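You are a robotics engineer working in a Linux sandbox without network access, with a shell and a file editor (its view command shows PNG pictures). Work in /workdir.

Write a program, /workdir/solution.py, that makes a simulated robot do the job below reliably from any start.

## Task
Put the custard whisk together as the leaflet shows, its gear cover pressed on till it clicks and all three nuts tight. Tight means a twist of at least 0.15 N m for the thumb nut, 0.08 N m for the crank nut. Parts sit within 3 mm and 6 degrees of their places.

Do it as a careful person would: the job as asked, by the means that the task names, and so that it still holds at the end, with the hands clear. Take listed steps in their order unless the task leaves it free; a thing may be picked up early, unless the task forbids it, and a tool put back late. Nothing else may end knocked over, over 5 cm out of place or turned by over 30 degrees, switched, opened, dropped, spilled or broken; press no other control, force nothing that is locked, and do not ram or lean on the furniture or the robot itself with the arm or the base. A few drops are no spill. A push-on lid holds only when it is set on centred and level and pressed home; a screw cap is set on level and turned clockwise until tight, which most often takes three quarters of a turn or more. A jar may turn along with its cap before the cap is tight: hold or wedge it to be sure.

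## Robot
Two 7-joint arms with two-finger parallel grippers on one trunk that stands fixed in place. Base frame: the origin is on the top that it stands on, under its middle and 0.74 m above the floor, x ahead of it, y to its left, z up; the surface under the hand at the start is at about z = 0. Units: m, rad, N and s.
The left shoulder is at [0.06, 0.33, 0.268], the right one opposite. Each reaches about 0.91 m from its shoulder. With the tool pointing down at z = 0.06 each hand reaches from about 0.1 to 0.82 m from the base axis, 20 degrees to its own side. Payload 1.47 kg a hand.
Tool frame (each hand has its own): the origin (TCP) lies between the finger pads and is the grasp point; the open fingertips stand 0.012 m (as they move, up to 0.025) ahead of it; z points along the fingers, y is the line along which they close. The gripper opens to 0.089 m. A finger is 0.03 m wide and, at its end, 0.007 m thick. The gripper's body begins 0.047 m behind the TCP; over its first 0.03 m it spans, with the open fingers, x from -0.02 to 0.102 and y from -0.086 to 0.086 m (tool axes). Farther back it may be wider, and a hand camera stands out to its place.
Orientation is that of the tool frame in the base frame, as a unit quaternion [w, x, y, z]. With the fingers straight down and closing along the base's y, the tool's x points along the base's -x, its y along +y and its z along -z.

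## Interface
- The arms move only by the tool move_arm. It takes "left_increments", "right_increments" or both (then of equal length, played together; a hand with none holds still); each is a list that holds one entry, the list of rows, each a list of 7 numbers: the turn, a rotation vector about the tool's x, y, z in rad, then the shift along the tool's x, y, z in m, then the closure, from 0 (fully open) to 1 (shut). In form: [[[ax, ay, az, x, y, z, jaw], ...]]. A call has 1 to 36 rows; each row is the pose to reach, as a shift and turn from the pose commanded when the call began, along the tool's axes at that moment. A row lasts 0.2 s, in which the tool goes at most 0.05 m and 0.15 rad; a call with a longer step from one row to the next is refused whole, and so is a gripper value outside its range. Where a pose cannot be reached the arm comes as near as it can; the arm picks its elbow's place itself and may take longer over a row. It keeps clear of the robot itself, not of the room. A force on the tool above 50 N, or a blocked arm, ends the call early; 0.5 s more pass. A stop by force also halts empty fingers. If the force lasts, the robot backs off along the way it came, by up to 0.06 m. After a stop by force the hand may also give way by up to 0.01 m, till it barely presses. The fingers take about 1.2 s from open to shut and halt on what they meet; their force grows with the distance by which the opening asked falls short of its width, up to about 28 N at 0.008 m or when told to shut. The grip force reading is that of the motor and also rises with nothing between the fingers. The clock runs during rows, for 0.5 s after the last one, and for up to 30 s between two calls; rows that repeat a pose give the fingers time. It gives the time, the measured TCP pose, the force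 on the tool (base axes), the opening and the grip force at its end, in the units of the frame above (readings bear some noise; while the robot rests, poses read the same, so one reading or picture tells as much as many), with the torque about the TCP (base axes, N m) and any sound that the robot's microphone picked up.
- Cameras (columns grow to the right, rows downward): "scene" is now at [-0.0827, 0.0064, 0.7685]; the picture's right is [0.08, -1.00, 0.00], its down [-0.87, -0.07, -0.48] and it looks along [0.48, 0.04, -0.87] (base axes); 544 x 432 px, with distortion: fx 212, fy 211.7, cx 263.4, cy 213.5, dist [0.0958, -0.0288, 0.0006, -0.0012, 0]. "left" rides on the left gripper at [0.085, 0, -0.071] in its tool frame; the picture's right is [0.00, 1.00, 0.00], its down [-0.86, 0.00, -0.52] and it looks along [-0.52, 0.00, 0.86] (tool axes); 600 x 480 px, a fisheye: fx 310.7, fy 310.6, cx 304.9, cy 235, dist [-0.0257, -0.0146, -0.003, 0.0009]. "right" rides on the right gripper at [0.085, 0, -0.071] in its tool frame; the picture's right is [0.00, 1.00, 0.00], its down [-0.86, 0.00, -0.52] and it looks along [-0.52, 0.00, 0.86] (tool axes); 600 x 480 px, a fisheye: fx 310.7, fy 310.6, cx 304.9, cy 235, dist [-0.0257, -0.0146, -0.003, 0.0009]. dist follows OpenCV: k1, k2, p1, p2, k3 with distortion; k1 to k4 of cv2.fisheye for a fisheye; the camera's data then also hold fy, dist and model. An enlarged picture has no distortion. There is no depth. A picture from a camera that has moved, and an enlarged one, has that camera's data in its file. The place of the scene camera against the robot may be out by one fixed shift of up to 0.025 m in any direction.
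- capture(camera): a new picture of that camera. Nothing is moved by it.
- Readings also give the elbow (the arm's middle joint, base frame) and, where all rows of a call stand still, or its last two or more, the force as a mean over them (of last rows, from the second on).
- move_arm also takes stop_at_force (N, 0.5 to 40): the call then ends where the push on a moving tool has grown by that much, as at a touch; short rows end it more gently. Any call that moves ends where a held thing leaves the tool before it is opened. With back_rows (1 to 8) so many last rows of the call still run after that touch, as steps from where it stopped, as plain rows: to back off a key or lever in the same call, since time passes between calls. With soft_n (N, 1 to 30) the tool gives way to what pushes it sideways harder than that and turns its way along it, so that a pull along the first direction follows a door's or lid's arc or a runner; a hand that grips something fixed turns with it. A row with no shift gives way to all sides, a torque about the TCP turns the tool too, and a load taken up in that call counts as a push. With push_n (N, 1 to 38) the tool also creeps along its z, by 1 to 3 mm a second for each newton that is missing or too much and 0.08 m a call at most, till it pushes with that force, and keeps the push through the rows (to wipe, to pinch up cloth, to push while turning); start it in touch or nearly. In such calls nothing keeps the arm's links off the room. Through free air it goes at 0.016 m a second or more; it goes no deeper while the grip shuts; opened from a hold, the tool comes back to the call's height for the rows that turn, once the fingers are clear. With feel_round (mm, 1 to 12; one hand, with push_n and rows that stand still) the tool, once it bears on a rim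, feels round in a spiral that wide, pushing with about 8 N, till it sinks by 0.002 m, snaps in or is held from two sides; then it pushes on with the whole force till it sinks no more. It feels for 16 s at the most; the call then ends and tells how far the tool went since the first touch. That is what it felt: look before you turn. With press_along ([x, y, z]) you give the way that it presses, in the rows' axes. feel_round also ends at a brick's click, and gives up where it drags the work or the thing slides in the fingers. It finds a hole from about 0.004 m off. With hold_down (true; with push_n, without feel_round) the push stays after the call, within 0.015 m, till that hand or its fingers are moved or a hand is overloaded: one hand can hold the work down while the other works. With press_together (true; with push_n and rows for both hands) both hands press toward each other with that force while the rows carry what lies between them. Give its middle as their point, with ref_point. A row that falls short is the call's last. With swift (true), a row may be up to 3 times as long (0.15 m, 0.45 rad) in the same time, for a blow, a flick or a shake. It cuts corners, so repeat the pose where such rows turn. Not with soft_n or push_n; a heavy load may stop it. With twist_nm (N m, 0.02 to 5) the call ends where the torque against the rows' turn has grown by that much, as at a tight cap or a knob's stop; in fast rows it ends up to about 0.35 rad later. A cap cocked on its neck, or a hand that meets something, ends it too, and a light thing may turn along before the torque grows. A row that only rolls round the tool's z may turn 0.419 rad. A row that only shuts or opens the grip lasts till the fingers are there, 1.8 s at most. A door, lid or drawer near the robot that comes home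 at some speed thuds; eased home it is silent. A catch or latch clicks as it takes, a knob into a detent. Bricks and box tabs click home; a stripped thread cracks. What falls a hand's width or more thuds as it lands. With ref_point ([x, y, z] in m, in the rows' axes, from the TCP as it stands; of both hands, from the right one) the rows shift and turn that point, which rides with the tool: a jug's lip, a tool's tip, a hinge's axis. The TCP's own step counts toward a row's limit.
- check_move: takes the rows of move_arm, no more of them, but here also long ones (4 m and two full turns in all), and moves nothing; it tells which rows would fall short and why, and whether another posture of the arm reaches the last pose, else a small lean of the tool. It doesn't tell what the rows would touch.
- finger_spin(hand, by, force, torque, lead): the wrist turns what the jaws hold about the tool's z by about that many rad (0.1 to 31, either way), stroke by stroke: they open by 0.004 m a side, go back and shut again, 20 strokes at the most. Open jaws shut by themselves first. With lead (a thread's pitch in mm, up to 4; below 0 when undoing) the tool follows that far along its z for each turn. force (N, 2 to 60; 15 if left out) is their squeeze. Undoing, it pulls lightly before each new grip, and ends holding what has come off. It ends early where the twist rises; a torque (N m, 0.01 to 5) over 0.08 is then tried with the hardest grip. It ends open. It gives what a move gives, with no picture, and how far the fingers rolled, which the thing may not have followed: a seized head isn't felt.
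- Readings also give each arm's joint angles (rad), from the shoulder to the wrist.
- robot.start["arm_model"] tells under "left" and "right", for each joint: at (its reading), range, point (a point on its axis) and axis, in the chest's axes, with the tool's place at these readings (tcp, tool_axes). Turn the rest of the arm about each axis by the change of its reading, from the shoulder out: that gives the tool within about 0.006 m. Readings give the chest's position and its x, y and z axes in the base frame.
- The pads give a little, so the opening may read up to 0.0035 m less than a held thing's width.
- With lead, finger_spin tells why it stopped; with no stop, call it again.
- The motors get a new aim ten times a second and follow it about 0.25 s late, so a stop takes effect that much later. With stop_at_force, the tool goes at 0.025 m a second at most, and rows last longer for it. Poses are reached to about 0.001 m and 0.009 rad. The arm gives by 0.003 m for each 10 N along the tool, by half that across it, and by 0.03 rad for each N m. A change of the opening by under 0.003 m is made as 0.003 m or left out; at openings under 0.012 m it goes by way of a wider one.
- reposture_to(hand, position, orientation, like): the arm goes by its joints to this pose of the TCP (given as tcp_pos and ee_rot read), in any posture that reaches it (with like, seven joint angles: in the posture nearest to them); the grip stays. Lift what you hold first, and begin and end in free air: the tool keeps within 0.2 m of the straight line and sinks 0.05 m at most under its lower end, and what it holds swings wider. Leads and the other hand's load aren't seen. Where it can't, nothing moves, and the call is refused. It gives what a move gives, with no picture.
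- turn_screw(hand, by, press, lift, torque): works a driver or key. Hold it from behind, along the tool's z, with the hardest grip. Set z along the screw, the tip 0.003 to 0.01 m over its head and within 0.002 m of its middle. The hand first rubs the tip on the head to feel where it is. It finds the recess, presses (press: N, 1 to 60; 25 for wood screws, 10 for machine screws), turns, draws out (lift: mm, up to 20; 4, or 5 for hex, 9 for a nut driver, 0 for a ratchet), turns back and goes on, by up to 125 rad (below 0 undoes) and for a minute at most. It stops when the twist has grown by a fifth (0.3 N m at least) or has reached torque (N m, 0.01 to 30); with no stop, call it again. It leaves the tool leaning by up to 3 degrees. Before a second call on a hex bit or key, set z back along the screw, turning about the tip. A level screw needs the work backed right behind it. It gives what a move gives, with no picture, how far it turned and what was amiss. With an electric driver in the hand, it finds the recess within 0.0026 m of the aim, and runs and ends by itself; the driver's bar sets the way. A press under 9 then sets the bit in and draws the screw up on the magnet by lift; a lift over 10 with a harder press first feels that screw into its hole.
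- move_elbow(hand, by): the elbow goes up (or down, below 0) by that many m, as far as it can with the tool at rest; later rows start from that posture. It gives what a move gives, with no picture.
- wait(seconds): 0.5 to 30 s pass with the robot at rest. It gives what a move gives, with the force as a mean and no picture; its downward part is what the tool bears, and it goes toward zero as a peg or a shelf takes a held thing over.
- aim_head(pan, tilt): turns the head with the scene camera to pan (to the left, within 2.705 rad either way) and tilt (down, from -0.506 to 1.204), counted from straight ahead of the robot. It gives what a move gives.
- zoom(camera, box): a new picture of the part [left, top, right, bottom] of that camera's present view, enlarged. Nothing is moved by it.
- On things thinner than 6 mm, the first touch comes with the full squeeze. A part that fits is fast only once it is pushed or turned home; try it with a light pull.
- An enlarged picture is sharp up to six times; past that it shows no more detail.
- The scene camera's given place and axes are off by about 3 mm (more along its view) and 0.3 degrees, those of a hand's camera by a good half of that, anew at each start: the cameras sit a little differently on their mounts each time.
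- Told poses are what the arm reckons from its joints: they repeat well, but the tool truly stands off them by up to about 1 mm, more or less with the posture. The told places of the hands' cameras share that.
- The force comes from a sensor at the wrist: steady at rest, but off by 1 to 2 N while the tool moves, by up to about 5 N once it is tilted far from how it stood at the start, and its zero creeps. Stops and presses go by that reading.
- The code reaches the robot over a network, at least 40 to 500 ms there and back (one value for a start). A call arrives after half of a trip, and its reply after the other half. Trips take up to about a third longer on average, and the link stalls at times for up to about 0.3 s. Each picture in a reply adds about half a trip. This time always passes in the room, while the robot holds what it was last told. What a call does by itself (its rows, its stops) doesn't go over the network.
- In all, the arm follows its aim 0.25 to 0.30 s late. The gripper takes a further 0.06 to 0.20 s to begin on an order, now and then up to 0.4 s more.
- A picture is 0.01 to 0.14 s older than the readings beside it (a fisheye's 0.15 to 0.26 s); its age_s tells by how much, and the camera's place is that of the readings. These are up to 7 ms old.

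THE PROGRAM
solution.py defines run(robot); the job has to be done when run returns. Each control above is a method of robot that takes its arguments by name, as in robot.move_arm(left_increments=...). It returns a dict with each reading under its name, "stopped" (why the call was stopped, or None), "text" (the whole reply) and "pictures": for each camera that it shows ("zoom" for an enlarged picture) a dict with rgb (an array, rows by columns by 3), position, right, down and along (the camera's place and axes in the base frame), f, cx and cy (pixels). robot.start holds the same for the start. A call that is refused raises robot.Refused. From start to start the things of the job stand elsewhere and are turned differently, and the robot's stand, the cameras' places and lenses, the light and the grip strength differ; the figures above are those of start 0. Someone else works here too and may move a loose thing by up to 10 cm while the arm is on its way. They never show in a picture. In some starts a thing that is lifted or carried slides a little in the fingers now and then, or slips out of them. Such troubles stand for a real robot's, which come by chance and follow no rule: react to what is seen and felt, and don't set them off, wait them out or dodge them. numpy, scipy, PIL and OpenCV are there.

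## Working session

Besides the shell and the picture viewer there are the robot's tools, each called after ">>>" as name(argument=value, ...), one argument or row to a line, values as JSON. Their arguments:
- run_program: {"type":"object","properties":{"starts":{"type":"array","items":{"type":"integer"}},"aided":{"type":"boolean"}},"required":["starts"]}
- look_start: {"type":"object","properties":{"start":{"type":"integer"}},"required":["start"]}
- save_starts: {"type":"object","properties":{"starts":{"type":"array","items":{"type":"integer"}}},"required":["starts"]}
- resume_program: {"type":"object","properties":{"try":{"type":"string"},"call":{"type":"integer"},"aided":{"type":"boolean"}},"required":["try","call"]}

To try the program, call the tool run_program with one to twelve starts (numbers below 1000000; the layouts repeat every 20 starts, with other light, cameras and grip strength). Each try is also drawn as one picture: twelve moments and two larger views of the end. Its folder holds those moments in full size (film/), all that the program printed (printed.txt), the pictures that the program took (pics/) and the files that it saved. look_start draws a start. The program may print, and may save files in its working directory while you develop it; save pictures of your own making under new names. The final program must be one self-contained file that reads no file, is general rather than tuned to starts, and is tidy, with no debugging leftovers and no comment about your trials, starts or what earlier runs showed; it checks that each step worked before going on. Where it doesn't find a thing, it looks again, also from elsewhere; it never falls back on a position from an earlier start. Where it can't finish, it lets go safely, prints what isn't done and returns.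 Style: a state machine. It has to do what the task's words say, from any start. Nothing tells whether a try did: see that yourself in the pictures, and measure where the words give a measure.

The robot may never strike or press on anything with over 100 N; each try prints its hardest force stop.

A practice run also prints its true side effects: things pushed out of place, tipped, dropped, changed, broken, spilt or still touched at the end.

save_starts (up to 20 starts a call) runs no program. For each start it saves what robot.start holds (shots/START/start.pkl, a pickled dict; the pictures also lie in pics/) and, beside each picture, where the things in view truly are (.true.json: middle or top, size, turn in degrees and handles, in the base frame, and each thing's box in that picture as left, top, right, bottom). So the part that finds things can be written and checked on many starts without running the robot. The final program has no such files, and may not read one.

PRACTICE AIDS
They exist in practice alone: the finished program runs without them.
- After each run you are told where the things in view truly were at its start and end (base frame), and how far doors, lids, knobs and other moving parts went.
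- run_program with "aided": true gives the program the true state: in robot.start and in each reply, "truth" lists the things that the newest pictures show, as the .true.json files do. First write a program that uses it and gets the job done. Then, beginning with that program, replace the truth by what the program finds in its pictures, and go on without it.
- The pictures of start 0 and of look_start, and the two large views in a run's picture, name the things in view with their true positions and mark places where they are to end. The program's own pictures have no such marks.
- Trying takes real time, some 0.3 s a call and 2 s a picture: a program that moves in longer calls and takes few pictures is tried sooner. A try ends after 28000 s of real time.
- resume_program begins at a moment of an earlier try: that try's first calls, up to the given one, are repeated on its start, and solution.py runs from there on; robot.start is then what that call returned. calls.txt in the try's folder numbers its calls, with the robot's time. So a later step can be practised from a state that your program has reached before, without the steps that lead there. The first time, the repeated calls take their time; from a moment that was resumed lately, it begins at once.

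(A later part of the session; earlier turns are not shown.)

```bash
cd /workdir && cat dev/p0_head.py dev/p3_arm.py
```

```text
"""Assembles the custard whisk with two arms.

Each part is found by its colour, measured by fitting its edges in the hand cameras' pictures, stood
upright if need be, measured again in the fingers and set in its place by sight and touch.
"""
import itertools
from contextlib import suppress
from dataclasses import dataclass, field
from functools import lru_cache

import cv2
import numpy as np
from scipy.spatial import ConvexHull, cKDTree
from scipy.spatial.transform import Rotation

MM = 1e-3
DEG = np.pi / 180
EX, EY, EZ = np.eye(3)


class Trouble(Exception):
    """A step did not work; the state machine decides what to do about it."""


class OutOfReach(Trouble):
    """An arm has no way to a pose, and has not set out."""


# ---------------------------------------------------------------------------------------------
# Rigid motions (4 x 4 matrices)
# ---------------------------------------------------------------------------------------------

def unit(v):
    return v / (np.linalg.norm(v, axis=-1, keepdims=True) + 1e-12)


def norm(v):
    return float(np.linalg.norm(v))


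def wrap(angle, period=2 * np.pi):
    return (angle + period / 2) % period - period / 2


def turn(rotvec):
    pose = np.eye(4)
    pose[:3, :3] = cv2.Rodrigues(np.array(rotvec, float))[0]
    return pose


def shift(vector):
    pose = np.eye(4)
    pose[:3, 3] = vector
    return pose


def spin(angle):
    return turn(EZ * angle)


def frame(x, y, z, position):
    return shift(position) @ turn(Rotation.from_matrix(np.c_[x, y, z]).as_rotvec())


def placed(pose, position):
    pose = pose.copy()
    pose[:3, 3] = position
    return pose


def inverse(pose):
    result = np.eye(4)
    result[:3, :3] = pose[:3, :3].T
    result[:3, 3] = -pose[:3, :3].T @ pose[:3, 3]
    return result


def apply(pose, points):
    return np.asarray(points) @ pose[:3, :3].T + pose[:3, 3]


def rotvec_of(pose):
    sine = np.array([pose[2, 1] - pose[1, 2], pose[0, 2] - pose[2, 0], pose[1, 0] - pose[0, 1]]) / 2
    cosine = (pose[0, 0] + pose[1, 1] + pose[2, 2] - 1) / 2
    if cosine < -0.99:
        return Rotation.from_matrix(pose[:3, :3]).as_rotvec()
    return sine / (norm(sine) + 1e-15) * np.arctan2(norm(sine), cosine)


def angle_between(a, b):
    return float(np.arctan2(norm(np.cross(a, b)), np.dot(a, b)))


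def swing(a, b):
    """The rotation vector of the least turn that takes direction a to direction b."""
    axis = np.cross(a, b)
    if norm(axis) < 1e-9:
        axis = np.cross(a, EX if abs(a[0]) < 0.9 else EY)
    return unit(axis) * angle_between(a, b)


def tilt_of(pose):
    return angle_between(pose[:3, 2], EZ)


def yaw_of(pose):
    level = turn(swing(pose[:3, 2], EZ)) @ pose
    return float(np.arctan2(level[1, 0], level[0, 0]))


def heading(angle):
    return np.array([np.cos(angle), np.sin(angle), 0.0])


def gap_between(a, b):
    """Distance and angle between two poses."""
    return norm(a[:3, 3] - b[:3, 3]), norm(rotvec_of(inverse(a) @ b))


FINGERS_DOWN = np.diag([-1.0, 1.0, -1.0, 1.0])


def tool_pose(position, yaw=0.0, pitch=0.0):
    """The tool pointing down; with pitch, its fingers lean away from the camera's side."""
    return shift(position) @ spin(yaw) @ FINGERS_DOWN @ turn(-EY * pitch)


# ---------------------------------------------------------------------------------------------
# Arms
# ---------------------------------------------------------------------------------------------

class Kinematics:
    """The arm's joints, to foresee which poses it reaches and which way its wrist has to turn."""

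    def __init__(self, start, side):
        model = start["arm_model"][side]
        chest = shift(start["chest position"])
        self.at = np.array(model["at"])
        self.limits = np.array(model["range"])
        self.points = apply(chest, model["point"])
        self.axes = unit(np.array(model["axis"]))
        self.tool = chest @ frame(*model["tool_axes"], model["tcp"])
        self.shoulder = self.points[1]

    def chain(self, joints):
        """The tool's pose, and each joint's point and axis."""
        rot, offset = np.eye(3), np.zeros(3)
        points, axes = np.empty((7, 3)), np.empty((7, 3))
        for i in range(7):
            points[i], axes[i] = rot @ self.points[i] + offset, rot @ self.axes[i]
            rot = rot @ cv2.Rodrigues(self.axes[i] * (joints[i] - self.at[i]))[0]
            offset = points[i] - rot @ self.points[i]
        pose = np.eye(4)
        pose[:3, :3] = rot
        return placed(pose, offset) @ self.tool, points, axes

    def follow(self, pose, joints, rounds=8):
        """Joints for a pose near the given joints' own, with the elbow drawn upright; None if there are none."""
        joints = np.array(joints, float)
        for _ in range(rounds):
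            tool, points, axes = self.chain(joints)
            error = np.r_[pose[:3, 3] - tool[:3, 3], 0.3 * rotvec_of(pose @ tool.T)]
            jacobian = np.vstack([np.cross(axes, tool[:3, 3] - points).T, 0.3 * axes.T])
            solve = jacobian.T @ np.linalg.inv(jacobian @ jacobian.T + 1e-4 * np.eye(6))
            wish = np.zeros(7)
            wish[2] = -0.5 * joints[2]
            step = solve @ error + wish - solve @ (jacobian @ wish)
            joints += step * min(1.0, 0.6 / (np.abs(step).max() + 1e-9))
            if norm(error) < 2e-3 and np.abs(step).max() < 0.03:
                break
        return joints if norm(error) < 5e-3 else None

    def posture(self, pose):
        """The arm's natural joints for a pose, or None."""
        wrist = pose[:3, 3] - 0.25 * pose[:3, 2] - self.shoulder
        joints = np.array([self.axes[0][2] * np.arctan2(wrist[1], wrist[0]), -0.3, 0, 2.4, 0, 1.0, 0])
        tool, _, axes = self.chain(joints)
        aligned = turn(swing(tool[:3, 2], pose[:3, 2])) @ tool
        joints[6] = rotvec_of(pose @ aligned.T) @ pose[:3, 2] * np.sign(axes[6] @ tool[:3, 2])
        joints = self.follow(pose, joints, 25)
        return None if joints is None else np.r_[joints[:6], wrap(joints[6])]

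    def margin(self, joints):
        """How far the nearest joint is from its limit."""
        if joints is None:
            return -1.0
        return float(np.minimum(joints - self.limits[:, 0], self.limits[:, 1] - joints).min())


def glide(start, goal, step=0.04, roll=0.0, round_about=None):
    """Poses from start to goal, straight or round a vertical axis; lean and roll change evenly."""
    leans = [swing(-EZ, pose[:3, 2]) for pose in (start, goal)]
    yaws = [yaw_of(turn(-lean) @ pose @ FINGERS_DOWN) for lean, pose in zip(leans, (start, goal))]
    rolled = roll + wrap(yaws[1] - yaws[0] - roll)
    swept = np.hypot(rolled, norm(leans[1] - leans[0]))
    shares = np.linspace(0, 1, 30)[:, None]
    track = start[:3, 3] + (goal[:3, 3] - start[:3, 3]) * shares
    if round_about is not None:
        ends = np.log([complex(*(pose[:2, 3] - round_about[:2])) for pose in (start, goal)])
        arc = np.exp(ends[0] + (ends[1] - ends[0]) * shares[:, 0])
        track[:, :2] = round_about[:2] + np.c_[arc.real, arc.imag]
    length = 29 * np.linalg.norm(np.diff(track, axis=0), axis=1).max()
    count = int(np.ceil(max(length / step, swept / min(0.13, step * 6), 1)))
    return [shift([np.interp(s, shares[:, 0], column) for column in track.T])
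            @ turn(leans[0] + (leans[1] - leans[0]) * s) @ spin(yaws[0] + rolled * s) @ FINGERS_DOWN
            for s in np.arange(1, count + 1) / count]


def camera_pose(picture):
    return frame(picture["right"], picture["down"], picture["along"], picture["position"])


GIVE = 0.4 * MM  # how far the arm yields to each newton


class Arm:
    """One arm with its gripper and camera.

    aim: its commanded pose, as nearly as that can be told. load, grip: the part that it holds, and the pose of
    that in the tool's frame. sounds: what was heard as it moved. refused: poses to which it found no way."""

    def __init__(self, robot, side):
        self.robot, self.side = robot, side
        self.kinematics = Kinematics(robot.start, side)
        self.lens = robot.start["pictures"][side]
        self.sounds, self.refused = "", []
        self.read(robot.start)
        self.mount = self.told_mount = inverse(self.pose) @ camera_pose(self.lens)
        self.asked = min(self.opening, WIDEST)
        self.white = self.load = self.grip = None

    def read(self, reply):
        w, x, y, z = reply[self.side + "_ee_rot"]
        self.pose = shift(reply[self.side + "_tcp_pos"]) @ turn(Rotation.from_quat([x, y, z, w]).as_rotvec())
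        self.joints = np.array(reply[self.side + "_joint angles"])
        self.opening = reply[self.side + "_opening"]
        self.sounds += str(reply.get("heard") or "")
        self.aim = self.pose
        return reply

    @property
    def place(self):
        return self.pose[:3, 3].copy()

    def rows(self, poses):
        closure = float(np.clip(1 - self.asked / WIDEST, 0, 1))
        rows, rotvec = [], np.zeros(3)
        for pose in poses:
            step = inverse(self.aim) @ pose
            short = rotvec_of(step)
            rotvec = min(short, short - 2 * np.pi * unit(short), key=lambda option: norm(option - rotvec))
            rows.append([*map(float, rotvec), *map(float, step[:3, 3]), closure])
        return {self.side + "_increments": [rows]}

    def reaches(self, path, then=()):
        """Asks whether the arm can go along a path, and on through some more poses."""
        rows = path[::-(len(path) // 30 + 1)][::-1] + list(then)
        return "fall short" not in self.robot.check_move(**self.rows(rows))["text"]

    def play(self, poses, **options):
        """One call, whatever comes of it."""
        if max(np.divide(gap_between(self.aim, poses[0]), (0.049, 0.148))) > 1:
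            poses = glide(self.aim, poses[0])[:-1] + poses
        reply = self.read(self.robot.move_arm(**self.rows(poses[:36]), **options))
        if reply["stopped"]:
            return reply
        if "push_n" in options:
            self.aim = shift(-GIVE * np.array(reply[self.side + "_ft_force"])) @ self.pose
        elif gap_between(self.pose, poses[-1])[0] < 2.5 * MM:
            self.aim = placed(self.pose, 0.7 * poses[-1][:3, 3] + 0.3 * self.place)
        return reply

    def follow(self, poses, **options):
        """Goes through poses in free air."""
        for first in range(0, len(poses), 20):
            part = poses[first:first + 20]
            stopped = self.play(part, **options)["stopped"]
            distance, angle = gap_between(self.pose, part[-1])
            if stopped or distance > 12 * MM or angle > 4 * DEG:
                raise Trouble(f"the {self.side} arm did not get where it was sent ({stopped})")

    def settle(self, pose, within=0.8 * MM):
        """Goes to a pose close by, and once more if the joints' play has left it too far off."""
        self.follow(glide(self.aim, pose, 5 * MM) + [pose], stop_at_force=8)
        if gap_between(self.pose, pose)[0] > within:
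            self.follow([pose, pose])

    def feel(self, pose, force, step=2 * MM):
        """Goes slowly to a pose close by, or till it touches."""
        step = max(step, gap_between(self.aim, pose)[0] / 32)
        return self.play(glide(self.aim, pose, step) + [pose], stop_at_force=force)

    def raise_elbow(self):
        q = self.joints.copy()
        self.read(self.robot.move_elbow(hand=self.side, by=0.3))
        say("   elbow", q, self.joints)

    def spin(self, angle, **options):
        """Turns a nut stroke by stroke; tells why that stopped early, if it did."""
        options = {name: float(value) for name, value in options.items()}
        return self.read(self.robot.finger_spin(hand=self.side, by=float(angle), **options))["stopped"] or ""

    def set_opening(self, width):
        self.asked = width
        self.play([self.aim])

    def pixel_of(self, points):
        """Where points show in the hand camera's whole picture."""
        local = apply(inverse(self.pose @ self.mount), points)
        angle = np.arctan2(np.linalg.norm(local[..., :2], axis=-1), local[..., 2])[..., None]
        bent = angle * (1 + self.lens["dist"][0] * angle ** 2 + self.lens["dist"][1] * angle ** 4)
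        return np.array([self.lens["cx"], self.lens["cy"]]) + self.lens["f"] * bent * unit(local[..., :2])

    def picture(self, box):
        shot = self.robot.zoom(camera=self.side, box=[int(side) for side in box])["pictures"]["zoom"]
        self.pose = placed(camera_pose(shot) @ inverse(self.told_mount), self.place)
        return View(shot["rgb"], self.pose @ self.mount, shot["f"], (shot["cx"], shot["cy"]),
                    [(hand_shape(round(self.opening / MM)), self.pose)], self.white)

    def picture_of(self, points, border=8 * MM):
        """An enlarged picture that takes in these points."""
        pixels = self.pixel_of(np.vstack([np.reshape(points, (-1, 3)) + border * way for way in (*np.eye(3), *-np.eye(3))]))
        size = np.array(self.lens["rgb"].shape[1::-1])
        pixels = np.clip(pixels, 0, size)
        half = np.minimum(max(np.ptp(pixels, axis=0).max(), 100), size) / 2
        middle = np.clip((pixels.min(0) + pixels.max(0)) / 2, half, size - half)
        return self.picture([*(middle - half), *(middle + half)])

    def calibrate(self):
        """Finds how the camera really sits on the hand, by the outline of the open fingers."""
        views = []
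        for box in ([110, 270, 230, 410], [385, 270, 505, 410]):
            view = self.picture(box)
            grey = cv2.GaussianBlur(view.rgb, (0, 0), 1).max(2)
            dark, light = np.percentile(grey, (20, 70))
            outline = np.interp(grey, (0.65 * dark + 0.35 * light, 0.35 * dark + 0.65 * light + 1), (0, 200))
            views.append(View(np.dstack([outline] * 3), view.camera, view.focal, view.centre))
        pose = self.pose
        for reach in (6 * MM, 1.5 * MM):
            fit = fit_edges(finger_outline(), pose, views, reach, (4 * MM, 0.15 * DEG))
            pose = fit.pose
        note("fingers", Fit(inverse(self.pose) @ pose, fit.scores, fit.lengths, fit.slips))
        if fit.scores.min() < 0.35:
            return False
        self.mount = inverse(pose) @ self.pose @ self.mount
        return True
```

```bash
cd /workdir && cat dev/p5_plan.py
```

```text
# ---------------------------------------------------------------------------------------------
# Room for the hand, and ways through it
# ---------------------------------------------------------------------------------------------

FLOOR_GAP = 2 * MM


def clearance(things, pose, opening, load=None, floor=True):
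    """How near the hand, and points that ride with it, come to the table and these things (up to 30 mm)."""
    opening = round(opening / MM)
    boxes = hand_boxes(opening) * MM
    points = apply(pose, hand_points(opening) if load is None else np.vstack([hand_points(opening), load]))
    least = min(30 * MM, points[:, 2].min()) if floor else 30 * MM
    for thing in things:
        shape, local = thing.shape, inverse(thing.pose)
        if norm(thing.middle - pose[:3, 3] + 0.08 * pose[:3, 2]) > shape.radius + 0.24:
            continue
        skin = apply(inverse(pose) @ thing.pose, shape.skin)
        skin = skin[(np.abs(skin - [0.03, 0, -0.11]) < [0.11, 0.115, 0.17]).all(1), None]
        if len(skin):
            beyond = np.maximum(boxes[:, ::2] - skin, skin - boxes[:, 1::2])
            least = min(least, (np.linalg.norm(np.maximum(beyond, 0), axis=2) + np.minimum(beyond.max(2), 0)).min())
        near = points[np.linalg.norm(points - thing.middle, axis=1) < shape.radius + 20 * MM]
        if len(near):
            least = min(least, shape.distance(apply(local, near)))
    return float(least)


def forearm(arm, joints):
    """Points along the arm from its elbow to its wrist, which is the last but one."""
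    points = arm.kinematics.chain(joints)[1]
    return np.vstack([np.linspace(points[3], points[5], 5), (points[5] + points[6]) / 2])


def arm_clearance(things, spine):
    """How near the wrist and forearm come to the table and the tall things on it."""
    least = spine[:, 2].min()
    for thing in things:
        if thing.kind in ("leaflet", "wall", "jar", "beater"):
            least = min(least, thing.shape.distance(apply(inverse(thing.pose), spine)))
    return least - 0.06


def crowding(arm, pose, spine):
    """How far the hand and the forearm come into the room that the robot keeps round its arms' bases and its mast."""
    hand, base = apply(pose, hand_points(60))[:, :2], arm.kinematics.shoulder[:2]
    posts = ((base, 0.075, 0), (base * [1, -1], 0.135, 0.21), ((-0.05, 0), 0.06, 0.17))
    return sum(max(0.0, for_hand - np.linalg.norm(hand - post, axis=1).min(),
                   for_arm - np.linalg.norm(spine[:, :2] - post, axis=1).min()) for post, for_hand, for_arm in posts)


def strain(things, arm, pose):
    """How awkward a pose is for the arm; infinite where it cannot take it."""
    if any(np.divide(gap_between(pose, other), (60 * MM, 20 * DEG)).max() < 1 for other in arm.refused):
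        return np.inf
    joints = arm.kinematics.posture(pose)
    margin = arm.kinematics.margin(joints)
    if margin < 0.07:
        return np.inf
    spine = forearm(arm, joints)
    stretch = norm(spine[-2] - arm.kinematics.shoulder)
    if stretch > 0.635 or arm_clearance(things, spine) < 10 * MM:
        return np.inf
    return 0.12 / margin + 0.15 / max(abs(joints[5]), 0.05) + 30 * max(0.0, stretch - 0.56) + 70 * crowding(arm, pose, spine)


def backed(pose, distance):
    return pose @ shift(-EZ * distance)


def raised(pose, height):
    return shift(EZ * height) @ pose


def ways(arm, goal, load):
    """Paths to the goal: direct if it is close by, else over the top, rolling the wrist either way round."""
    start, shoulder = arm.pose, arm.kinematics.shoulder
    if norm((goal - start)[:2, 3]) < 0.09 and gap_between(start, goal)[1] < 50 * DEG:
        yield glide(start, goal, 0.03)
    points = hand_points(30) if load is None else np.vstack([hand_points(30), load])
    for floor, inward in ((0.125, 0), (0.18, 0), (0.23, 0), (0.16, 0.4)):
        first, last = (raised(pose, max(0.0, floor - apply(pose, points)[:, 2].min())) for pose in (start, goal))
        hub = shoulder + 0.3 * unit(((first + last)[:3, 3] / 2 - shoulder) * [1, 1, 0])
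        hub[2] = max(first[2, 3], last[2, 3])
        first = shift(inward * (hub - first[:3, 3])) @ first
        for roll in (0, 3.8, -3.8):
            for middle in (glide(first, last, roll=roll), glide(first, last, roll=roll, round_about=shoulder),
                           glide(first, placed(first, hub)) + glide(placed(first, hub), placed(last, hub), roll=roll)
                           + glide(placed(last, hub), last)):
                yield glide(start, first, 0.03) + middle + glide(last, goal, 0.03)


def tightness(things, arm, path):
    """How far the arm is likely to come near its limits along a path, in sum; infinite if it would meet something."""
    joints, total = arm.kinematics.posture(arm.pose), 0.0
    joints = arm.joints if joints is None else np.r_[joints[:6], arm.joints[6] + wrap(joints[6] - arm.joints[6])]
    for pose in path[::-2][::-1]:
        moved = arm.kinematics.follow(pose, joints, 6)
        if moved is None:
            total += 1.0
            continue
        joints, spine = moved, forearm(arm, moved)
        if arm_clearance(things, spine) < 0:
            return np.inf
        total += max(0.0, 0.12 - arm.kinematics.margin(joints))
    return total


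def route(table, arm, goal, then=()):
    """The first path to a pose that is clear for the hand and its load, and from which the arm can go on; or None."""
    things = table.but(arm.load)
    load = apply(arm.grip, arm.load.shape.skin[::3]) if arm.load else None
    opening = max(arm.opening, arm.asked)
    least = min(15 * MM, *(clearance(things, pose, opening, load) - 2 * MM for pose in (arm.pose, goal)))
    doubtful = []
    for path in ways(arm, goal, load):
        if all(clearance(things, pose, opening, load) > least for pose in path):
            tight = tightness(things, arm, path)
            if tight == 0 and arm.reaches(path, then):
                return path + [goal]
            if 0 < tight < np.inf:
                doubtful.append((tight, path))
    for _, path in sorted(doubtful, key=lambda item: item[0])[:10]:
        if arm.reaches(path, then):
            return path + [goal]
    return None


def travel(table, arm, goal, then=()):
    """Takes the hand to a pose from which it can go on through some more."""
    path = route(table, arm, goal, then)
    if path is None and abs(arm.joints[2]) > 0.5:
        arm.raise_elbow()
        path = route(table, arm, goal, then)
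    if path is None:
        arm.refused.append(goal)
        raise OutOfReach(f"the {arm.side} arm has no clear way")
    if len(path) < 7 and goal[2, 3] < arm.place[2]:
        arm.follow(path, stop_at_force=10)
    else:
        arm.follow(path)


# ---------------------------------------------------------------------------------------------
# Choosing how to take hold of a part
# ---------------------------------------------------------------------------------------------

@dataclass
class Pinch:
    """Where the pads may close on a part: they touch it along an upright line (mm), a width apart."""
    low: float
    high: float
    width: float
    yaws: range = None
    fits: tuple = (0,)
    x: float = 0.0

    @property
    def line(self):
        return np.linspace([self.x, 0, self.low], [self.x, 0, self.high], 12) * MM


PINCHES = {
    "beater": [Pinch(73, 92, 7.9, fits=(0, 10, 20, 30, 40, 50, 60, 70)), Pinch(1, 14, 7.9, fits=())],
    "bridge": [Pinch(1.5, 10, 58, range(0, 360, 180))],
    "thumb nut": [Pinch(4.5, 18, 24.7)],
    "crank nut": [Pinch(4.5, 16, 22.7)],
    "small gear": [Pinch(2, 11, 33.2, range(0, 360, 30))],
    "large gear": [Pinch(23.5, 34, 14, range(0, 360, 60)), Pinch(14, 23, 20, fits=())],
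    "cover": [Pinch(7, 25, 58, range(0, 360, 180))],
    "crank": [Pinch(2, 12, 24.2, range(0, 360, 180)), Pinch(18, 36, 20.8, range(0, 360, 90), (), 54)],
}


@dataclass
class Grasp:
    """pose: the tool's in the part's frame before the fingers shut. grip: the part's in the tool's frame after."""
    pinch: Pinch
    aim: np.ndarray
    skew: float
    pose: np.ndarray
    grip: np.ndarray
    opening: float
    cost: float

    @property
    def width(self):
        return self.pinch.width * MM


STANDOFF, RETREAT, RELEASE = 40 * MM, 60 * MM, 9 * MM
RIGHTS_ITSELF = {"beater": 0, "crank": 24}  # from what tilt (degrees) a part that is let go falls flat


def aims(thing, fitting):
    """Cost, pinch, tool's pose on the line of contact, and skew for each way to come at a part as it lies.

    With a skew, a thin shaft turns into line on the table as the fingers shut."""
    up = thing.pose[2, :3]
    for pinch in PINCHES[thing.kind]:
        yaws = np.radians(pinch.yaws) if pinch.yaws else np.arctan2(up[1], up[0]) + np.arange(24) * 15 * DEG
        pitches = {sign * pitch for pitch in (pinch.fits if fitting else range(0, 181, 10)) for sign in (1, -1)}
        skews = (0, 12 * DEG, -12 * DEG) if abs(up[2]) < 0.6 and pinch.width < 10 else (0,)
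        for yaw, pitch in itertools.product(yaws, np.radians(sorted(pitches))):
            aim = tool_pose(pinch.line.mean(0), yaw, pitch)
            lean, slope = angle_between(up, -aim[:3, 2]), abs(np.arcsin(up @ aim[:3, 1]))
            if lean < 52 * DEG and slope < (8 * DEG if pitch and pinch.yaws is None else 30 * DEG):
                cost = lean + 2 * slope + PINCHES[thing.kind].index(pinch)
                yield from ((cost + 6 * abs(skew), pinch, aim, skew) for skew in skews)
                yield from ((cost + 1.2, pinch, aim @ shift(EX * side * 7 * MM), 0) for side in (1, -1))


def room_beside(things, pose, opening):
    """How near the hand comes to anything but the table and the boards on its way in to a grasp."""
    standing = [thing for thing in things if thing.kind != "board"]
    return min(clearance(standing, backed(pose, back), opening, floor=False) for back in (0, STANDOFF / 2, STANDOFF))


def roomy_grasp(others, thing, pinch, aim, skew):
    """The grasp that goes as deep and opens as wide as there is room for, or None."""
    width, line = pinch.width * MM, pinch.line
    skewed = shift(aim[:3, 3]) @ turn(thing.pose[2, :3] * skew) @ shift(-aim[:3, 3])
    deepest = norm(line[-1] - line[0]) / 2 * abs(aim[2, 2]) + 5 * MM * abs(aim[2, 0])
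    for depth in np.arange(deepest, -4 * MM, -MM):
        held = backed(aim, tip_reach(width) - depth)
        x, _, z = apply(inverse(held), line).T
        contact = np.mean((np.abs(x) < 13 * MM) & (z < tip_reach(width) - 1.5 * MM))
        pose = thing.pose @ skewed @ held
        if contact < 0.45:
            return None
        if clearance(others, pose, width) > FLOOR_GAP:
            break
    for spare in (18 * MM, 12 * MM, 7 * MM):
        beside = room_beside(others, pose, width + spare)
        if beside > 2.5 * MM and clearance([*others, thing], pose, width + spare) > 0.8 * MM:
            cost = 1.5 * (1 - contact) + 30 * (18 * MM - spare) + 4 * MM / beside
            return Grasp(pinch, aim, skew, skewed @ held, inverse(held), width + spare, cost)
    return None


def refitted(table, thing, grasp, before):
    """The grasp made to suit a part that was thought to lie as before; on a round place, its roll is not followed."""
    roll = 0.0 if grasp.pinch.yaws else rotvec_of(inverse(before) @ thing.pose)[2]
    return roomy_grasp(table.but(thing), thing, grasp.pinch, spin(-roll) @ grasp.aim, grasp.skew)


def best_pick(table, arms, thing, fitting, sequel):
    """The arm and grasp that best take a part, counting sequel(arm, grasp), the cost of what follows."""
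    others = table.but(thing)
    options = []
    for (cost, pinch, aim, skew), arm in itertools.product(aims(thing, fitting), arms):
        pose = thing.pose @ aim
        outward = (pose[:3, 3] - arm.kinematics.shoulder) * [1, 1, 0]
        if norm(outward) < 0.68:
            cost += 2 * norm(outward) + 0.15 * angle_between(outward, pose[:3, 0])
            options.append((cost, arm, pinch, aim, skew))
    found, sequels = [], {}
    for cost, arm, pinch, aim, skew in sorted(options, key=lambda option: option[0])[:1200]:
        grasp = roomy_grasp(others, thing, pinch, aim, skew)
        if grasp:
            cost += grasp.cost + max(strain(others, arm, backed(thing.pose @ grasp.pose, back)) for back in (0, STANDOFF))
        if grasp and cost < np.inf:
            key = arm, grasp.grip[:3, 0 if pinch.yaws else 2:].round(4).tobytes()
            if key not in sequels:
                sequels[key] = sequel(arm, grasp)
            if sequels[key] < np.inf:
                found.append((cost + sequels[key], arm, grasp))
        if len(found) == 12 or found and len(sequels) >= 10:
            break
    return min(found, key=lambda option: option[0])[1:] if found else None


def free_spots(table, thing, arm):
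    """Flat places to put a part down, with the most room round them first."""
    others = [other for other in table.but(thing) if other.kind not in ("board", "wall")]
    outline = cKDTree(np.vstack([apply(other.pose, other.shape.skin) for other in others])[:, :2])
    far, middle = table.all("leaflet")[0].pose[:2, 3]
    spots = []
    for x, y in itertools.product(np.arange(0.14, far + 0.05, 0.02), middle + np.arange(-0.5, 0.5, 0.02)):
        spot = np.array([x, y, 0.0])
        room = outline.query(spot[:2])[0] - thing.shape.radius
        distance = norm((spot - arm.kinematics.shoulder)[:2])
        if room > 15 * MM and 0.25 < distance < 0.56 and norm(spot[:2] - table.jar.pose[:2, 3]) > 0.1 and (
                x < far or abs(y - middle) > 0.22):
            floors = {table.floor(spot + point) for point in circle(thing.shape.radius + 8 * MM, 0, 8)}
            if len(floors) == 1:
                spots.append((min(room, 0.09) - 0.08 * norm(spot - thing.middle), spot + EZ * floors.pop()))
    chosen = []
    for _, spot in sorted(spots, key=lambda item: -item[0]):
        if len(chosen) < 5 and all(norm(spot - other) > 0.07 for other in chosen):
            chosen.append(spot)
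    return chosen


def put_downs(thing, grip, spot, tilts):
    """Poses of the tool that leave a held part at a spot, tilted by one of these angles, with their costs."""
    axis = grip[:3, 2]
    upright = np.arctan2(-axis[0], -axis[2])
    corners = apply(grip, thing.shape.corners)
    for tilt, short in itertools.product(tilts, np.radians(range(0, RIGHTS_ITSELF.get(thing.kind, 16) + 1, 8))):
        pitch = wrap(upright + tilt)
        pitch -= np.sign(pitch) * min(short, abs(pitch))
        level = tool_pose(np.zeros(3), 0, pitch)
        lowest = apply(level, corners)[:, 2].min()
        drop = max(0.0, lowest + 0.8 * MM - apply(level, hand_points(25))[:, 2].min())
        if abs(pitch) < 67 * DEG and drop < (14 if abs(pitch) < 10 * DEG else 4) * MM:
            middle = apply(level @ grip, thing.shape.middle)
            level = shift([-middle[0], -middle[1], drop - lowest]) @ level
            for yaw in np.arange(12) * 30 * DEG:
                yield 1.5 * abs(pitch) + 2 * short + drop / (5 * MM), shift(spot) @ spin(yaw) @ level


def retake_cost(things, arm, thing, pose):
    """How awkward a part would be to take again: from above, or leaning over its head if it lies."""
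    up = pose[:3, 2]
    point, lying = apply(pose, PINCHES[thing.kind][0].line.mean(0)), abs(up[2]) < 0.6
    toward = np.arctan2(up[1], up[0]) if lying else yaw_of(pose)
    tools = [backed(tool_pose(point, toward + yaw, sign * lying * 25 * DEG), 28 * MM) for yaw, sign in ((0, -1), (np.pi, 1))]
    return min(5.0, *(strain(things, arm, tool) + 10 * MM / max(clearance(things, tool, 45 * MM, floor=False), 1e-6)
                      for tool in tools))


def plan_put_down(table, arm, thing, grip, opening, tilts, spots):
    """The cost and the tool's pose of the best way to put a part down."""
    others = table.but(thing)
    beside = [other for other in others if other.kind != "board"]
    for spot in spots:
        options = []
        for cost, pose in sorted(put_downs(thing, grip, spot, tilts), key=lambda item: item[0])[:24]:
            room = clearance(beside, raised(pose, 12 * MM), opening, apply(grip, thing.shape.corners))
            if room > 10 * MM and clearance(others, pose, opening) > 0.5 * MM:
                cost += max(strain(others, arm, pose), strain(others, arm, backed(pose, STANDOFF)))
                options.append((cost + retake_cost(beside, arm, thing, pose @ grip), pose))
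        best = min(options, key=lambda item: item[0], default=(np.inf, None))
        if best[0] < np.inf:
            return best
    return np.inf, None
```

```bash
cd /workdir && cat dev/p4_table.py; cat tools/tplan.py tools/lg.py
```

```text
# ---------------------------------------------------------------------------------------------
# What is known of the table, and finding things on it
# ---------------------------------------------------------------------------------------------

CELL = 3 * MM
GRID = np.dstack([*np.meshgrid(np.arange(-0.06, 0.75, CELL), np.arange(-0.66, 0.72, CELL), indexing="ij"), np.zeros((270, 460))])
LEVEL = ((30 * MM, 30 * MM, 0.7 * MM), (0.2 * DEG, 0.2 * DEG, 10 * DEG))


@dataclass(eq=False)
class Thing:
    kind: str
    pose: np.ndarray
    score: float = 1.0
    seat: np.ndarray = None
    looks: list = field(default_factory=list)

    @property
    def shape(self):
        return SHAPES[self.kind]

    @property
    def middle(self):
        return apply(self.pose, self.shape.middle)

    @property
    def corners(self):
        return apply(self.pose, self.shape.corners)


def mosaic(views, tint, height, hiders=()):
    """A tint over the grid at some height, as the mean of the views, and where any view shows the grid."""
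    total, weight = np.zeros((2, *GRID.shape[:2]), np.float32)
    for view in views:
        pixels, depth = view.project(GRID + EZ * height)
        pixels = np.where(depth[..., None] > 0.01, pixels, -9).astype(np.float32)
        free = 1 - cv2.dilate(view.silhouette([*view.blockers, *hiders]), np.ones((9, 9))).astype(np.float32)
        seen = cv2.remap(free, pixels, None, cv2.INTER_NEAREST)
        seen *= (unit(view.eye - GRID)[..., 2] ** 8).astype(np.float32)
        total += seen * cv2.remap(view.tint(tint), pixels, None, cv2.INTER_LINEAR)
        weight += seen
    return total / (weight + 1e-9), weight > 0


def sweep(layers, yaws):
    """Level poses, best first, at which outlines (mm) cover the most of their evidence maps."""
    reach = int(max(np.abs(outline).max() for _, outlines in layers for outline, _ in outlines) * 1.42 * MM / CELL) + 1
    best, best_yaw = np.full(GRID.shape[:2], -np.inf), np.zeros(GRID.shape[:2])
    for yaw in yaws:
        score = 0
        for evidence, outlines in layers:
            kernel = np.zeros((2 * reach + 1,) * 2, np.float32)
            for outline, weight in outlines:
                cv2.fillConvexPoly(kernel, (apply(spin(yaw), outline)[:, 1::-1] * MM / CELL + reach + 0.5).astype(np.int32), weight)
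            score = score + cv2.filter2D(evidence, -1, kernel, borderType=cv2.BORDER_CONSTANT)
        best_yaw[score > best] = yaw
        best = np.maximum(best, score)
    return [shift(GRID[cell]) @ spin(best_yaw[cell]) for cell in peaks(best, 0.12, 0)]


def peaks(score, apart, least):
    size = 2 * int(apart / CELL) + 1
    cells = np.argwhere((score > least) & (score >= cv2.dilate(score, np.ones((size, size)))))
    return sorted(map(tuple, cells), key=lambda cell: -score[cell])


def matches(kind, site, floor, view, slack, keep):
    """The poses near a site, lying on that floor, whose edges best match the view."""
    shape = SHAPES[kind]
    cell = max(shape.radius / 42, 0.6 * MM)
    span = int(slack / cell)
    size = 2 * (int(1.25 * shape.radius / cell) + span + 2)
    local = view.aimed(site, size / 2 * cell, size)
    tensor = cv2.GaussianBlur(local.tensor(0.7), (0, 0), 0.6)
    strengths = [np.maximum(edge_strength(tensor, np.cos(a), np.sin(a)), 0) for a in np.arange(12) * np.pi / 12]
    clear = [cv2.GaussianBlur(cv2.dilate(s / (s + 0.03), np.ones((3, 3))), (0, 0), 0.8) for s in strengths]
    windows = np.lib.stride_tricks.sliding_window_view(np.float32(clear), (2 * span + 1,) * 2, (1, 2))
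    found = []
    for rest in KINDS[kind].rests:
        height = floor - apply(rest, shape.corners - shape.middle)[:, 2].min()
        middle = local.on_plane(local.centre, height)
        points, tangents, weights = shape.template(unit(view.eye - middle) @ rest[:3, :3])
        pixels, normals, _ = edge_normals(local, middle + apply(rest, points), apply(rest, tangents))
        columns, rows = np.clip(np.rint(pixels).astype(int) - span, 0, size - 2 * span - 1).T
        bins = np.rint(np.arctan2(normals[:, 1], normals[:, 0]) * 12 / np.pi).astype(int) % 12
        score = np.tensordot(np.float32(weights), windows[bins, rows, columns], 1)
        row, column = np.unravel_index(score.argmax(), score.shape)
        middle = local.on_plane(local.centre + [column - span, row - span], height)
        found.append((score.max(), shift(middle) @ rest @ shift(-shape.middle)))
    chosen = []
    for _, pose in sorted(found, key=lambda item: -item[0]):
        if all(angle_between(pose[:3, 2], other[:3, 2]) > 12 * DEG
               or norm(apply(pose, shape.middle) - apply(other, shape.middle)) > 6 * MM for other in chosen):
            chosen.append(pose)
        if len(chosen) == keep:
            break
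    return chosen


def tint_share(kind, pose, view):
    """How well the colours inside a part's outline suit it, from 0 to 1."""
    shape = SHAPES[kind]
    pixels = view.project(apply(pose, shape.core))[0]
    columns, rows = pixels[view.sees(apply(pose, shape.core))].astype(int).T
    if len(rows) == 0:
        return 0.0
    if kind == "beater":
        return 1 - float(np.mean(view.tint("red")[rows, columns]))
    return float(view.tint("ivory" if kind == "small gear" else KINDS[kind].tint)[rows, columns].mean())


class Table:
    def __init__(self, arms):
        self.things = [Thing("arm base", shift(arm.kinematics.shoulder * [1, 1, 0])) for arm in arms]
        self.things.append(Thing("mast", np.eye(4)))
        self.gone = []

    def forget(self, thing):
        """A thing is not there after all; what looks like it at that place is to be doubted."""
        self.things.remove(thing)
        self.gone.append(thing)

    def all(self, *kinds):
        return [thing for thing in self.things if thing.kind in kinds]

    def but(self, one):
        return [thing for thing in self.things if thing is not one]

    def loose(self, *kinds):
        return [thing for thing in self.all(*kinds) if thing.seat is None]

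    def hiders(self, *but):
        return [(thing.shape, thing.pose) for thing in self.things
                if thing not in but and thing.kind not in ("board", "block", "wall")]

    @property
    def jar(self):
        return self.all("jar")[0]

    @property
    def fitted(self):
        return [thing for thing in self.things if thing.seat is not None]

    def move_jar(self, pose):
        self.jar.pose = pose
        for thing in self.fitted:
            thing.pose = pose @ thing.seat

    def whisk(self):
        """The jar and what is mounted on it, as one shape."""
        return joined([(self.jar.shape, np.eye(4)), *((thing.shape, thing.seat) for thing in self.fitted
                                                      if thing.kind in ("bridge", "thumb nut", "cover"))])

    def levelled(self, kind, pose):
        """The pose made exactly level, if the part lies flat as nearly as can be seen."""
        shape = SHAPES[kind]
        up = EZ * np.sign(pose[2, 2])
        if angle_between(pose[:3, 2], up) * np.ptp(shape.corners[:, :2], axis=0).max() > 2.5 * MM:
            return pose
        middle = apply(pose, shape.middle)
        return shift(middle) @ turn(swing(pose[:3, 2], up)) @ shift(-middle) @ pose

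    def floor(self, point):
        """The height of the table or board under a point."""
        boards = [board for board in self.all("board", "block") if (np.abs(
            apply(inverse(board.pose), point) - board.shape.middle) < board.shape.corners.max(0))[:2].all()]
        return max([board.corners[:, 2].max() for board in boards], default=0.0)

    def find_fixtures(self, views):
        if not self.all("leaflet"):
            self.find_leaflet(views)
        self.find_jar(views)
        if not self.all("block"):
            self.things = [thing for thing in self.things if thing.kind != "board"]
            self.find_boards(views)

    def best_level(self, kind, shape, poses, views, reach, least):
        """The best fit of a shape that stands level, from any of these poses."""
        views = [view.behind(self.hiders(*self.all(kind), *self.fitted)) for view in views]
        fits = [fit_edges(shape, pose, facing(views, shape, pose, 3), reach, LEVEL, play=MM) for pose in poses]
        fit = max(fits, key=lambda fit: fit.score, default=None)
        if fit is None or fit.score < least:
            raise Trouble(f"the {kind} is not to be seen")
        note(kind, fit)
        return fit.pose

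    def add_level(self, kind, poses, views, reach, least):
        self.things.append(Thing(kind, self.best_level(kind, SHAPES[kind], poses, views, reach, least)))
        return self.things[-1]

    def find_leaflet(self, views):
        """By its two red drawings of the finished whisk, and the print above them."""
        layers = []
        for height, y0, y1 in ((42, -176, -72), (58, -27, 71)):
            x = height / np.tan(62 * DEG)
            layers.append((mosaic(views, "red", height * MM, self.hiders())[0],
                           [(rectangle(x - 24, x + 24, y0 - 20, y1 + 20, 0), -0.5), (rectangle(x - 9, x + 9, y0, y1, 0), 1)]))
        layers.append((mosaic(views, "busy", 0.115, self.hiders())[0], [(rectangle(50, 72, -200, 200, 0), 0.25)]))
        poses = [pose @ spin(yaw * DEG) for pose in sweep(layers, np.arange(-12, 13, 2) * DEG)[:2] for yaw in (-2, 2)]
        leaflet = self.add_level("leaflet", poses, views, 10 * MM, 0.12)
        self.things.append(Thing("wall", shift(EX * (leaflet.pose[0, 3] + 0.2))))

    def find_jar(self, views):
        """By its red rim and lugs, and the bridge once that is on."""
        red, _ = mosaic(views, "red", LUG_TOP * MM, self.hiders(*self.all("jar"), *self.fitted))
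        outlines = [(circle(112, 0), -0.3), (rectangle(-102, 102, -14, 14, 0), 1), (circle(71, 0), 1), (circle(60, 0), -0.5)]
        outlines += [(rectangle(-105, 105, -29, 29, 0), 1) for thing in self.fitted if thing.kind == "bridge"]
        poses = sweep([(red, outlines)], np.arange(0, 180, 5) * DEG)[:2]
        if not self.all("jar"):
            self.add_level("jar", poses, views, 8 * MM, 0.15)
            return
        before = yaw_of(self.jar.pose)
        poses = [placed(spin(before + wrap(yaw_of(pose) - before, np.pi)), pose[:3, 3]) for pose in poses]
        self.move_jar(self.best_level("jar", self.whisk(), [self.jar.pose, *poses], views, 8 * MM, 0.15))

    def find_boards(self, views):
        wood, seen = mosaic(views, "wood", 10 * MM, self.hiders())
        outlines = [(rectangle(-135, 135, -150, 150, 0), -1), (rectangle(-120, 120, -135, 135, 0), 1)]
        poses = sweep([(wood - 0.3 * seen, outlines)], np.arange(-90, 90, 3) * DEG)
        boards = [self.add_level("board", poses[k:k + 1], views, 8 * MM, 0.1) for k in (0, 1)]
        self.add_level("block", [board.pose @ spin(yaw) @ shift([-0.05, 0.06, 0.01]) for board in boards
                                 for yaw in (0, np.pi)], views, 3 * MM, 0.05)

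    def measure(self, kind, pose, views, reach, *but):
        """A loose part's fit in the views, scored by its edges and its colour."""
        shape = SHAPES[kind]
        views = facing([view.behind(self.hiders(*but)) for view in views], shape, pose, 2)
        sure_of_depth = len(views) > 1 or norm(views[0].eye - pose[:3, 3]) < 0.3
        fit = fit_edges(shape, pose, views, reach, ((6 * MM, 6 * MM, 6 * MM if sure_of_depth else MM), 15 * DEG),
                        play=0.7 * MM, most=400)
        fit.scores *= min(1.0, 0.3 + 1.1 * max(tint_share(kind, fit.pose, view) for view in views))
        fit.scores *= min(1.0, max(share_seen(shape, fit.pose, view) for view in views) / 0.7)
        fit.scores *= 1.0 if apply(fit.pose, shape.corners)[:, 2].min() > -9 * MM else 0.5
        return fit

    def identify(self, kind, site, views, tries, *but):
        """Fits of a part of this kind near a site, however it lies; the best comes first."""
        shape = SHAPES[kind]
        view = facing([view.behind(self.hiders(*but)) for view in views], shape, shift(site - shape.middle), 1)[0]
        poses = matches(kind, site, min(self.floor(site), 10 * MM), view, KINDS[kind].slack, tries)
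        fits = [self.measure(kind, pose, views, 2.5 * MM + shape.radius / 20, *but) for pose in poses]
        return sorted(fits, key=lambda fit: -fit.support)

    def examine(self, thing, view):
        """The best fit of a part in a picture from close by."""
        kind = thing.kind
        fits = self.identify(kind, thing.middle, [view], 40 if "nut" in kind else 16, thing)[:5]
        rolls = (22, 45, 67) if kind == "beater" else ()
        poses = [thing.pose, *(fits[0].pose @ spin(roll * DEG) for roll in rolls)]
        fits += [self.measure(kind, pose, [view], 3 * MM, thing) for pose in poses]
        return max((self.measure(kind, fit.pose, [view], 1.2 * MM, thing) for fit in fits), key=lambda fit: fit.support)

    def find(self, kind, views, least=0.1, near=None):
        """Looks for the missing parts of a kind, everywhere or near a point, and adds those that it finds."""
        traits = KINDS[kind]
        missing = traits.count - len(self.all(kind))
        if not missing:
            return
        height = 25 * MM if kind in ("beater", "crank", "cover") else 18 * MM
        evidence, _ = mosaic(views, traits.tint, height, self.hiders())
        x, y = self.all("leaflet")[0].pose[:2, 3]
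        evidence[(GRID[..., 0] > x + 0.2) | (np.abs(GRID[..., 1] - y) > 0.6)] = 0
        if near is not None:
            evidence[np.linalg.norm((GRID - near)[..., :2], axis=2) > 0.16 + SHAPES[kind].radius] = 0
        evidence = cv2.GaussianBlur(evidence, (0, 0), traits.spread / CELL)
        cells = peaks(evidence, 1.5 * traits.spread, 0.04)[:missing + (4 if traits.tint == "busy" else 2)]
        fits = [self.identify(kind, GRID[cell] + EZ * height, views, 4)[0] for cell in cells]
        for fit in fits:
            fit.scores *= 0.7 ** sum(thing.kind == kind and norm(apply(fit.pose, thing.shape.middle) - thing.middle) < 25 * MM
                                     for thing in self.gone)
        for fit in sorted(fits, key=lambda fit: -fit.score):
            thing = Thing(kind, fit.pose, fit.score)
            note(kind, fit)
            if fit.score > least and len(self.all(kind)) < traits.count and all(
                    norm(thing.middle - other.middle) > 20 * MM for other in self.all(kind)):
                self.things.append(thing)


def keyed(kind, pose, view, turns, play=0.3 * MM):
    """The fit of a part's square or hexagon, from whichever of these turns (degrees) suits the view best."""
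    return max((fit_edges(KEYS[kind], pose @ spin(angle * DEG), [view], 3 * play, (play, (0.1 * DEG, 0.1 * DEG, 3 * DEG)),
                          pose[:3, :3], most=200) for angle in turns), key=lambda fit: fit.score)


def phased(kind, pose, view):
    """A gear looks the same turned by a tooth, but for its key: the pose turned so that this fits too."""
    pitch = {"small gear": 30, "large gear": 20}.get(kind)
    if pitch is None:
        return pose
    turned = rotvec_of(inverse(pose) @ keyed(kind, pose, view, (0, pitch, -pitch)).pose)[2]
    return pose @ spin(round(turned / DEG / pitch) * pitch * DEG)


def share_seen(shape, pose, view):
    return float(view.sees(apply(pose, shape.points[::max(1, len(shape.points) // 40)])).mean())


def facing(views, shape, pose, count):
    """The views that show a thing best."""
    merits = [share_seen(shape, pose, view) ** 2 / norm(apply(pose, shape.middle) - view.eye) for view in views]
    order = np.argsort(merits)[::-1][:count]
    return [views[k] for k in order if merits[k] >= 0.25 * merits[order[0]]]


def note(*a):
    pass


exec(open('/workdir/dev/lib.py').read())

for run in sys.argv[1:]:
    job=surveyed(run); tb=job.table
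    print(run)
    for step in job.steps:
        job.step=step; L=tb.loose(step.kind)
        if not L: continue
        job.thing=L[0]; t=time.time(); print(' ',step.kind,pz(job.thing.pose),end=' ')
        try: job.plan()
        except Trouble as e: print(e)
        print('     %.1fs'%(time.time()-t)) if time.time()-t>5 else 0
        job.thing=L[0]; job.thing.seat=step.seats()[0]; tb.move_jar(tb.jar.pose)
# lg.py run [from-pattern [n]]: compact log
import sys,re
L=open(f'/workdir/runs/{sys.argv[1]}/log.txt').read().split('\n')
L=[l for l in L if ' zoom ' not in l]
def c(l):
    l=re.sub(r"'press_along': \[[^]]*\]",'',l); l=re.sub(r"; the commanded pose[^\"']*(row's line, as far along as the tool got)?",'',l)
    l=l.replace('the force on the tool changed by as much as was asked','force').replace("'stop_at_force'","saf"); l=re.sub(r' dt[0-9.]+','',l); l=re.sub(r' +',' ',l); l=re.sub(r'^\[ *\d+\] ','',l)
    return l[:260]
if len(sys.argv)>2:
    a,b=map(int,sys.argv[2].split('-')); n=0
    for l in L:
        m=re.search(r'#(\d+) |call (\d+)',l)
        if m: n=int(m.group(1) or m.group(2))
        if a<=n<=b: print(c(l))
else:
    n=0
    for l in L:
        m=re.search(r'#(\d+) |call (\d+)',l)
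        if m: n=int(m.group(1) or m.group(2))
        if re.search(r'!!!|TWIST|fitting False|feel_round|Traceback|Error|finger_spin.*stopped',l): print(n,c(l)[:230])
```

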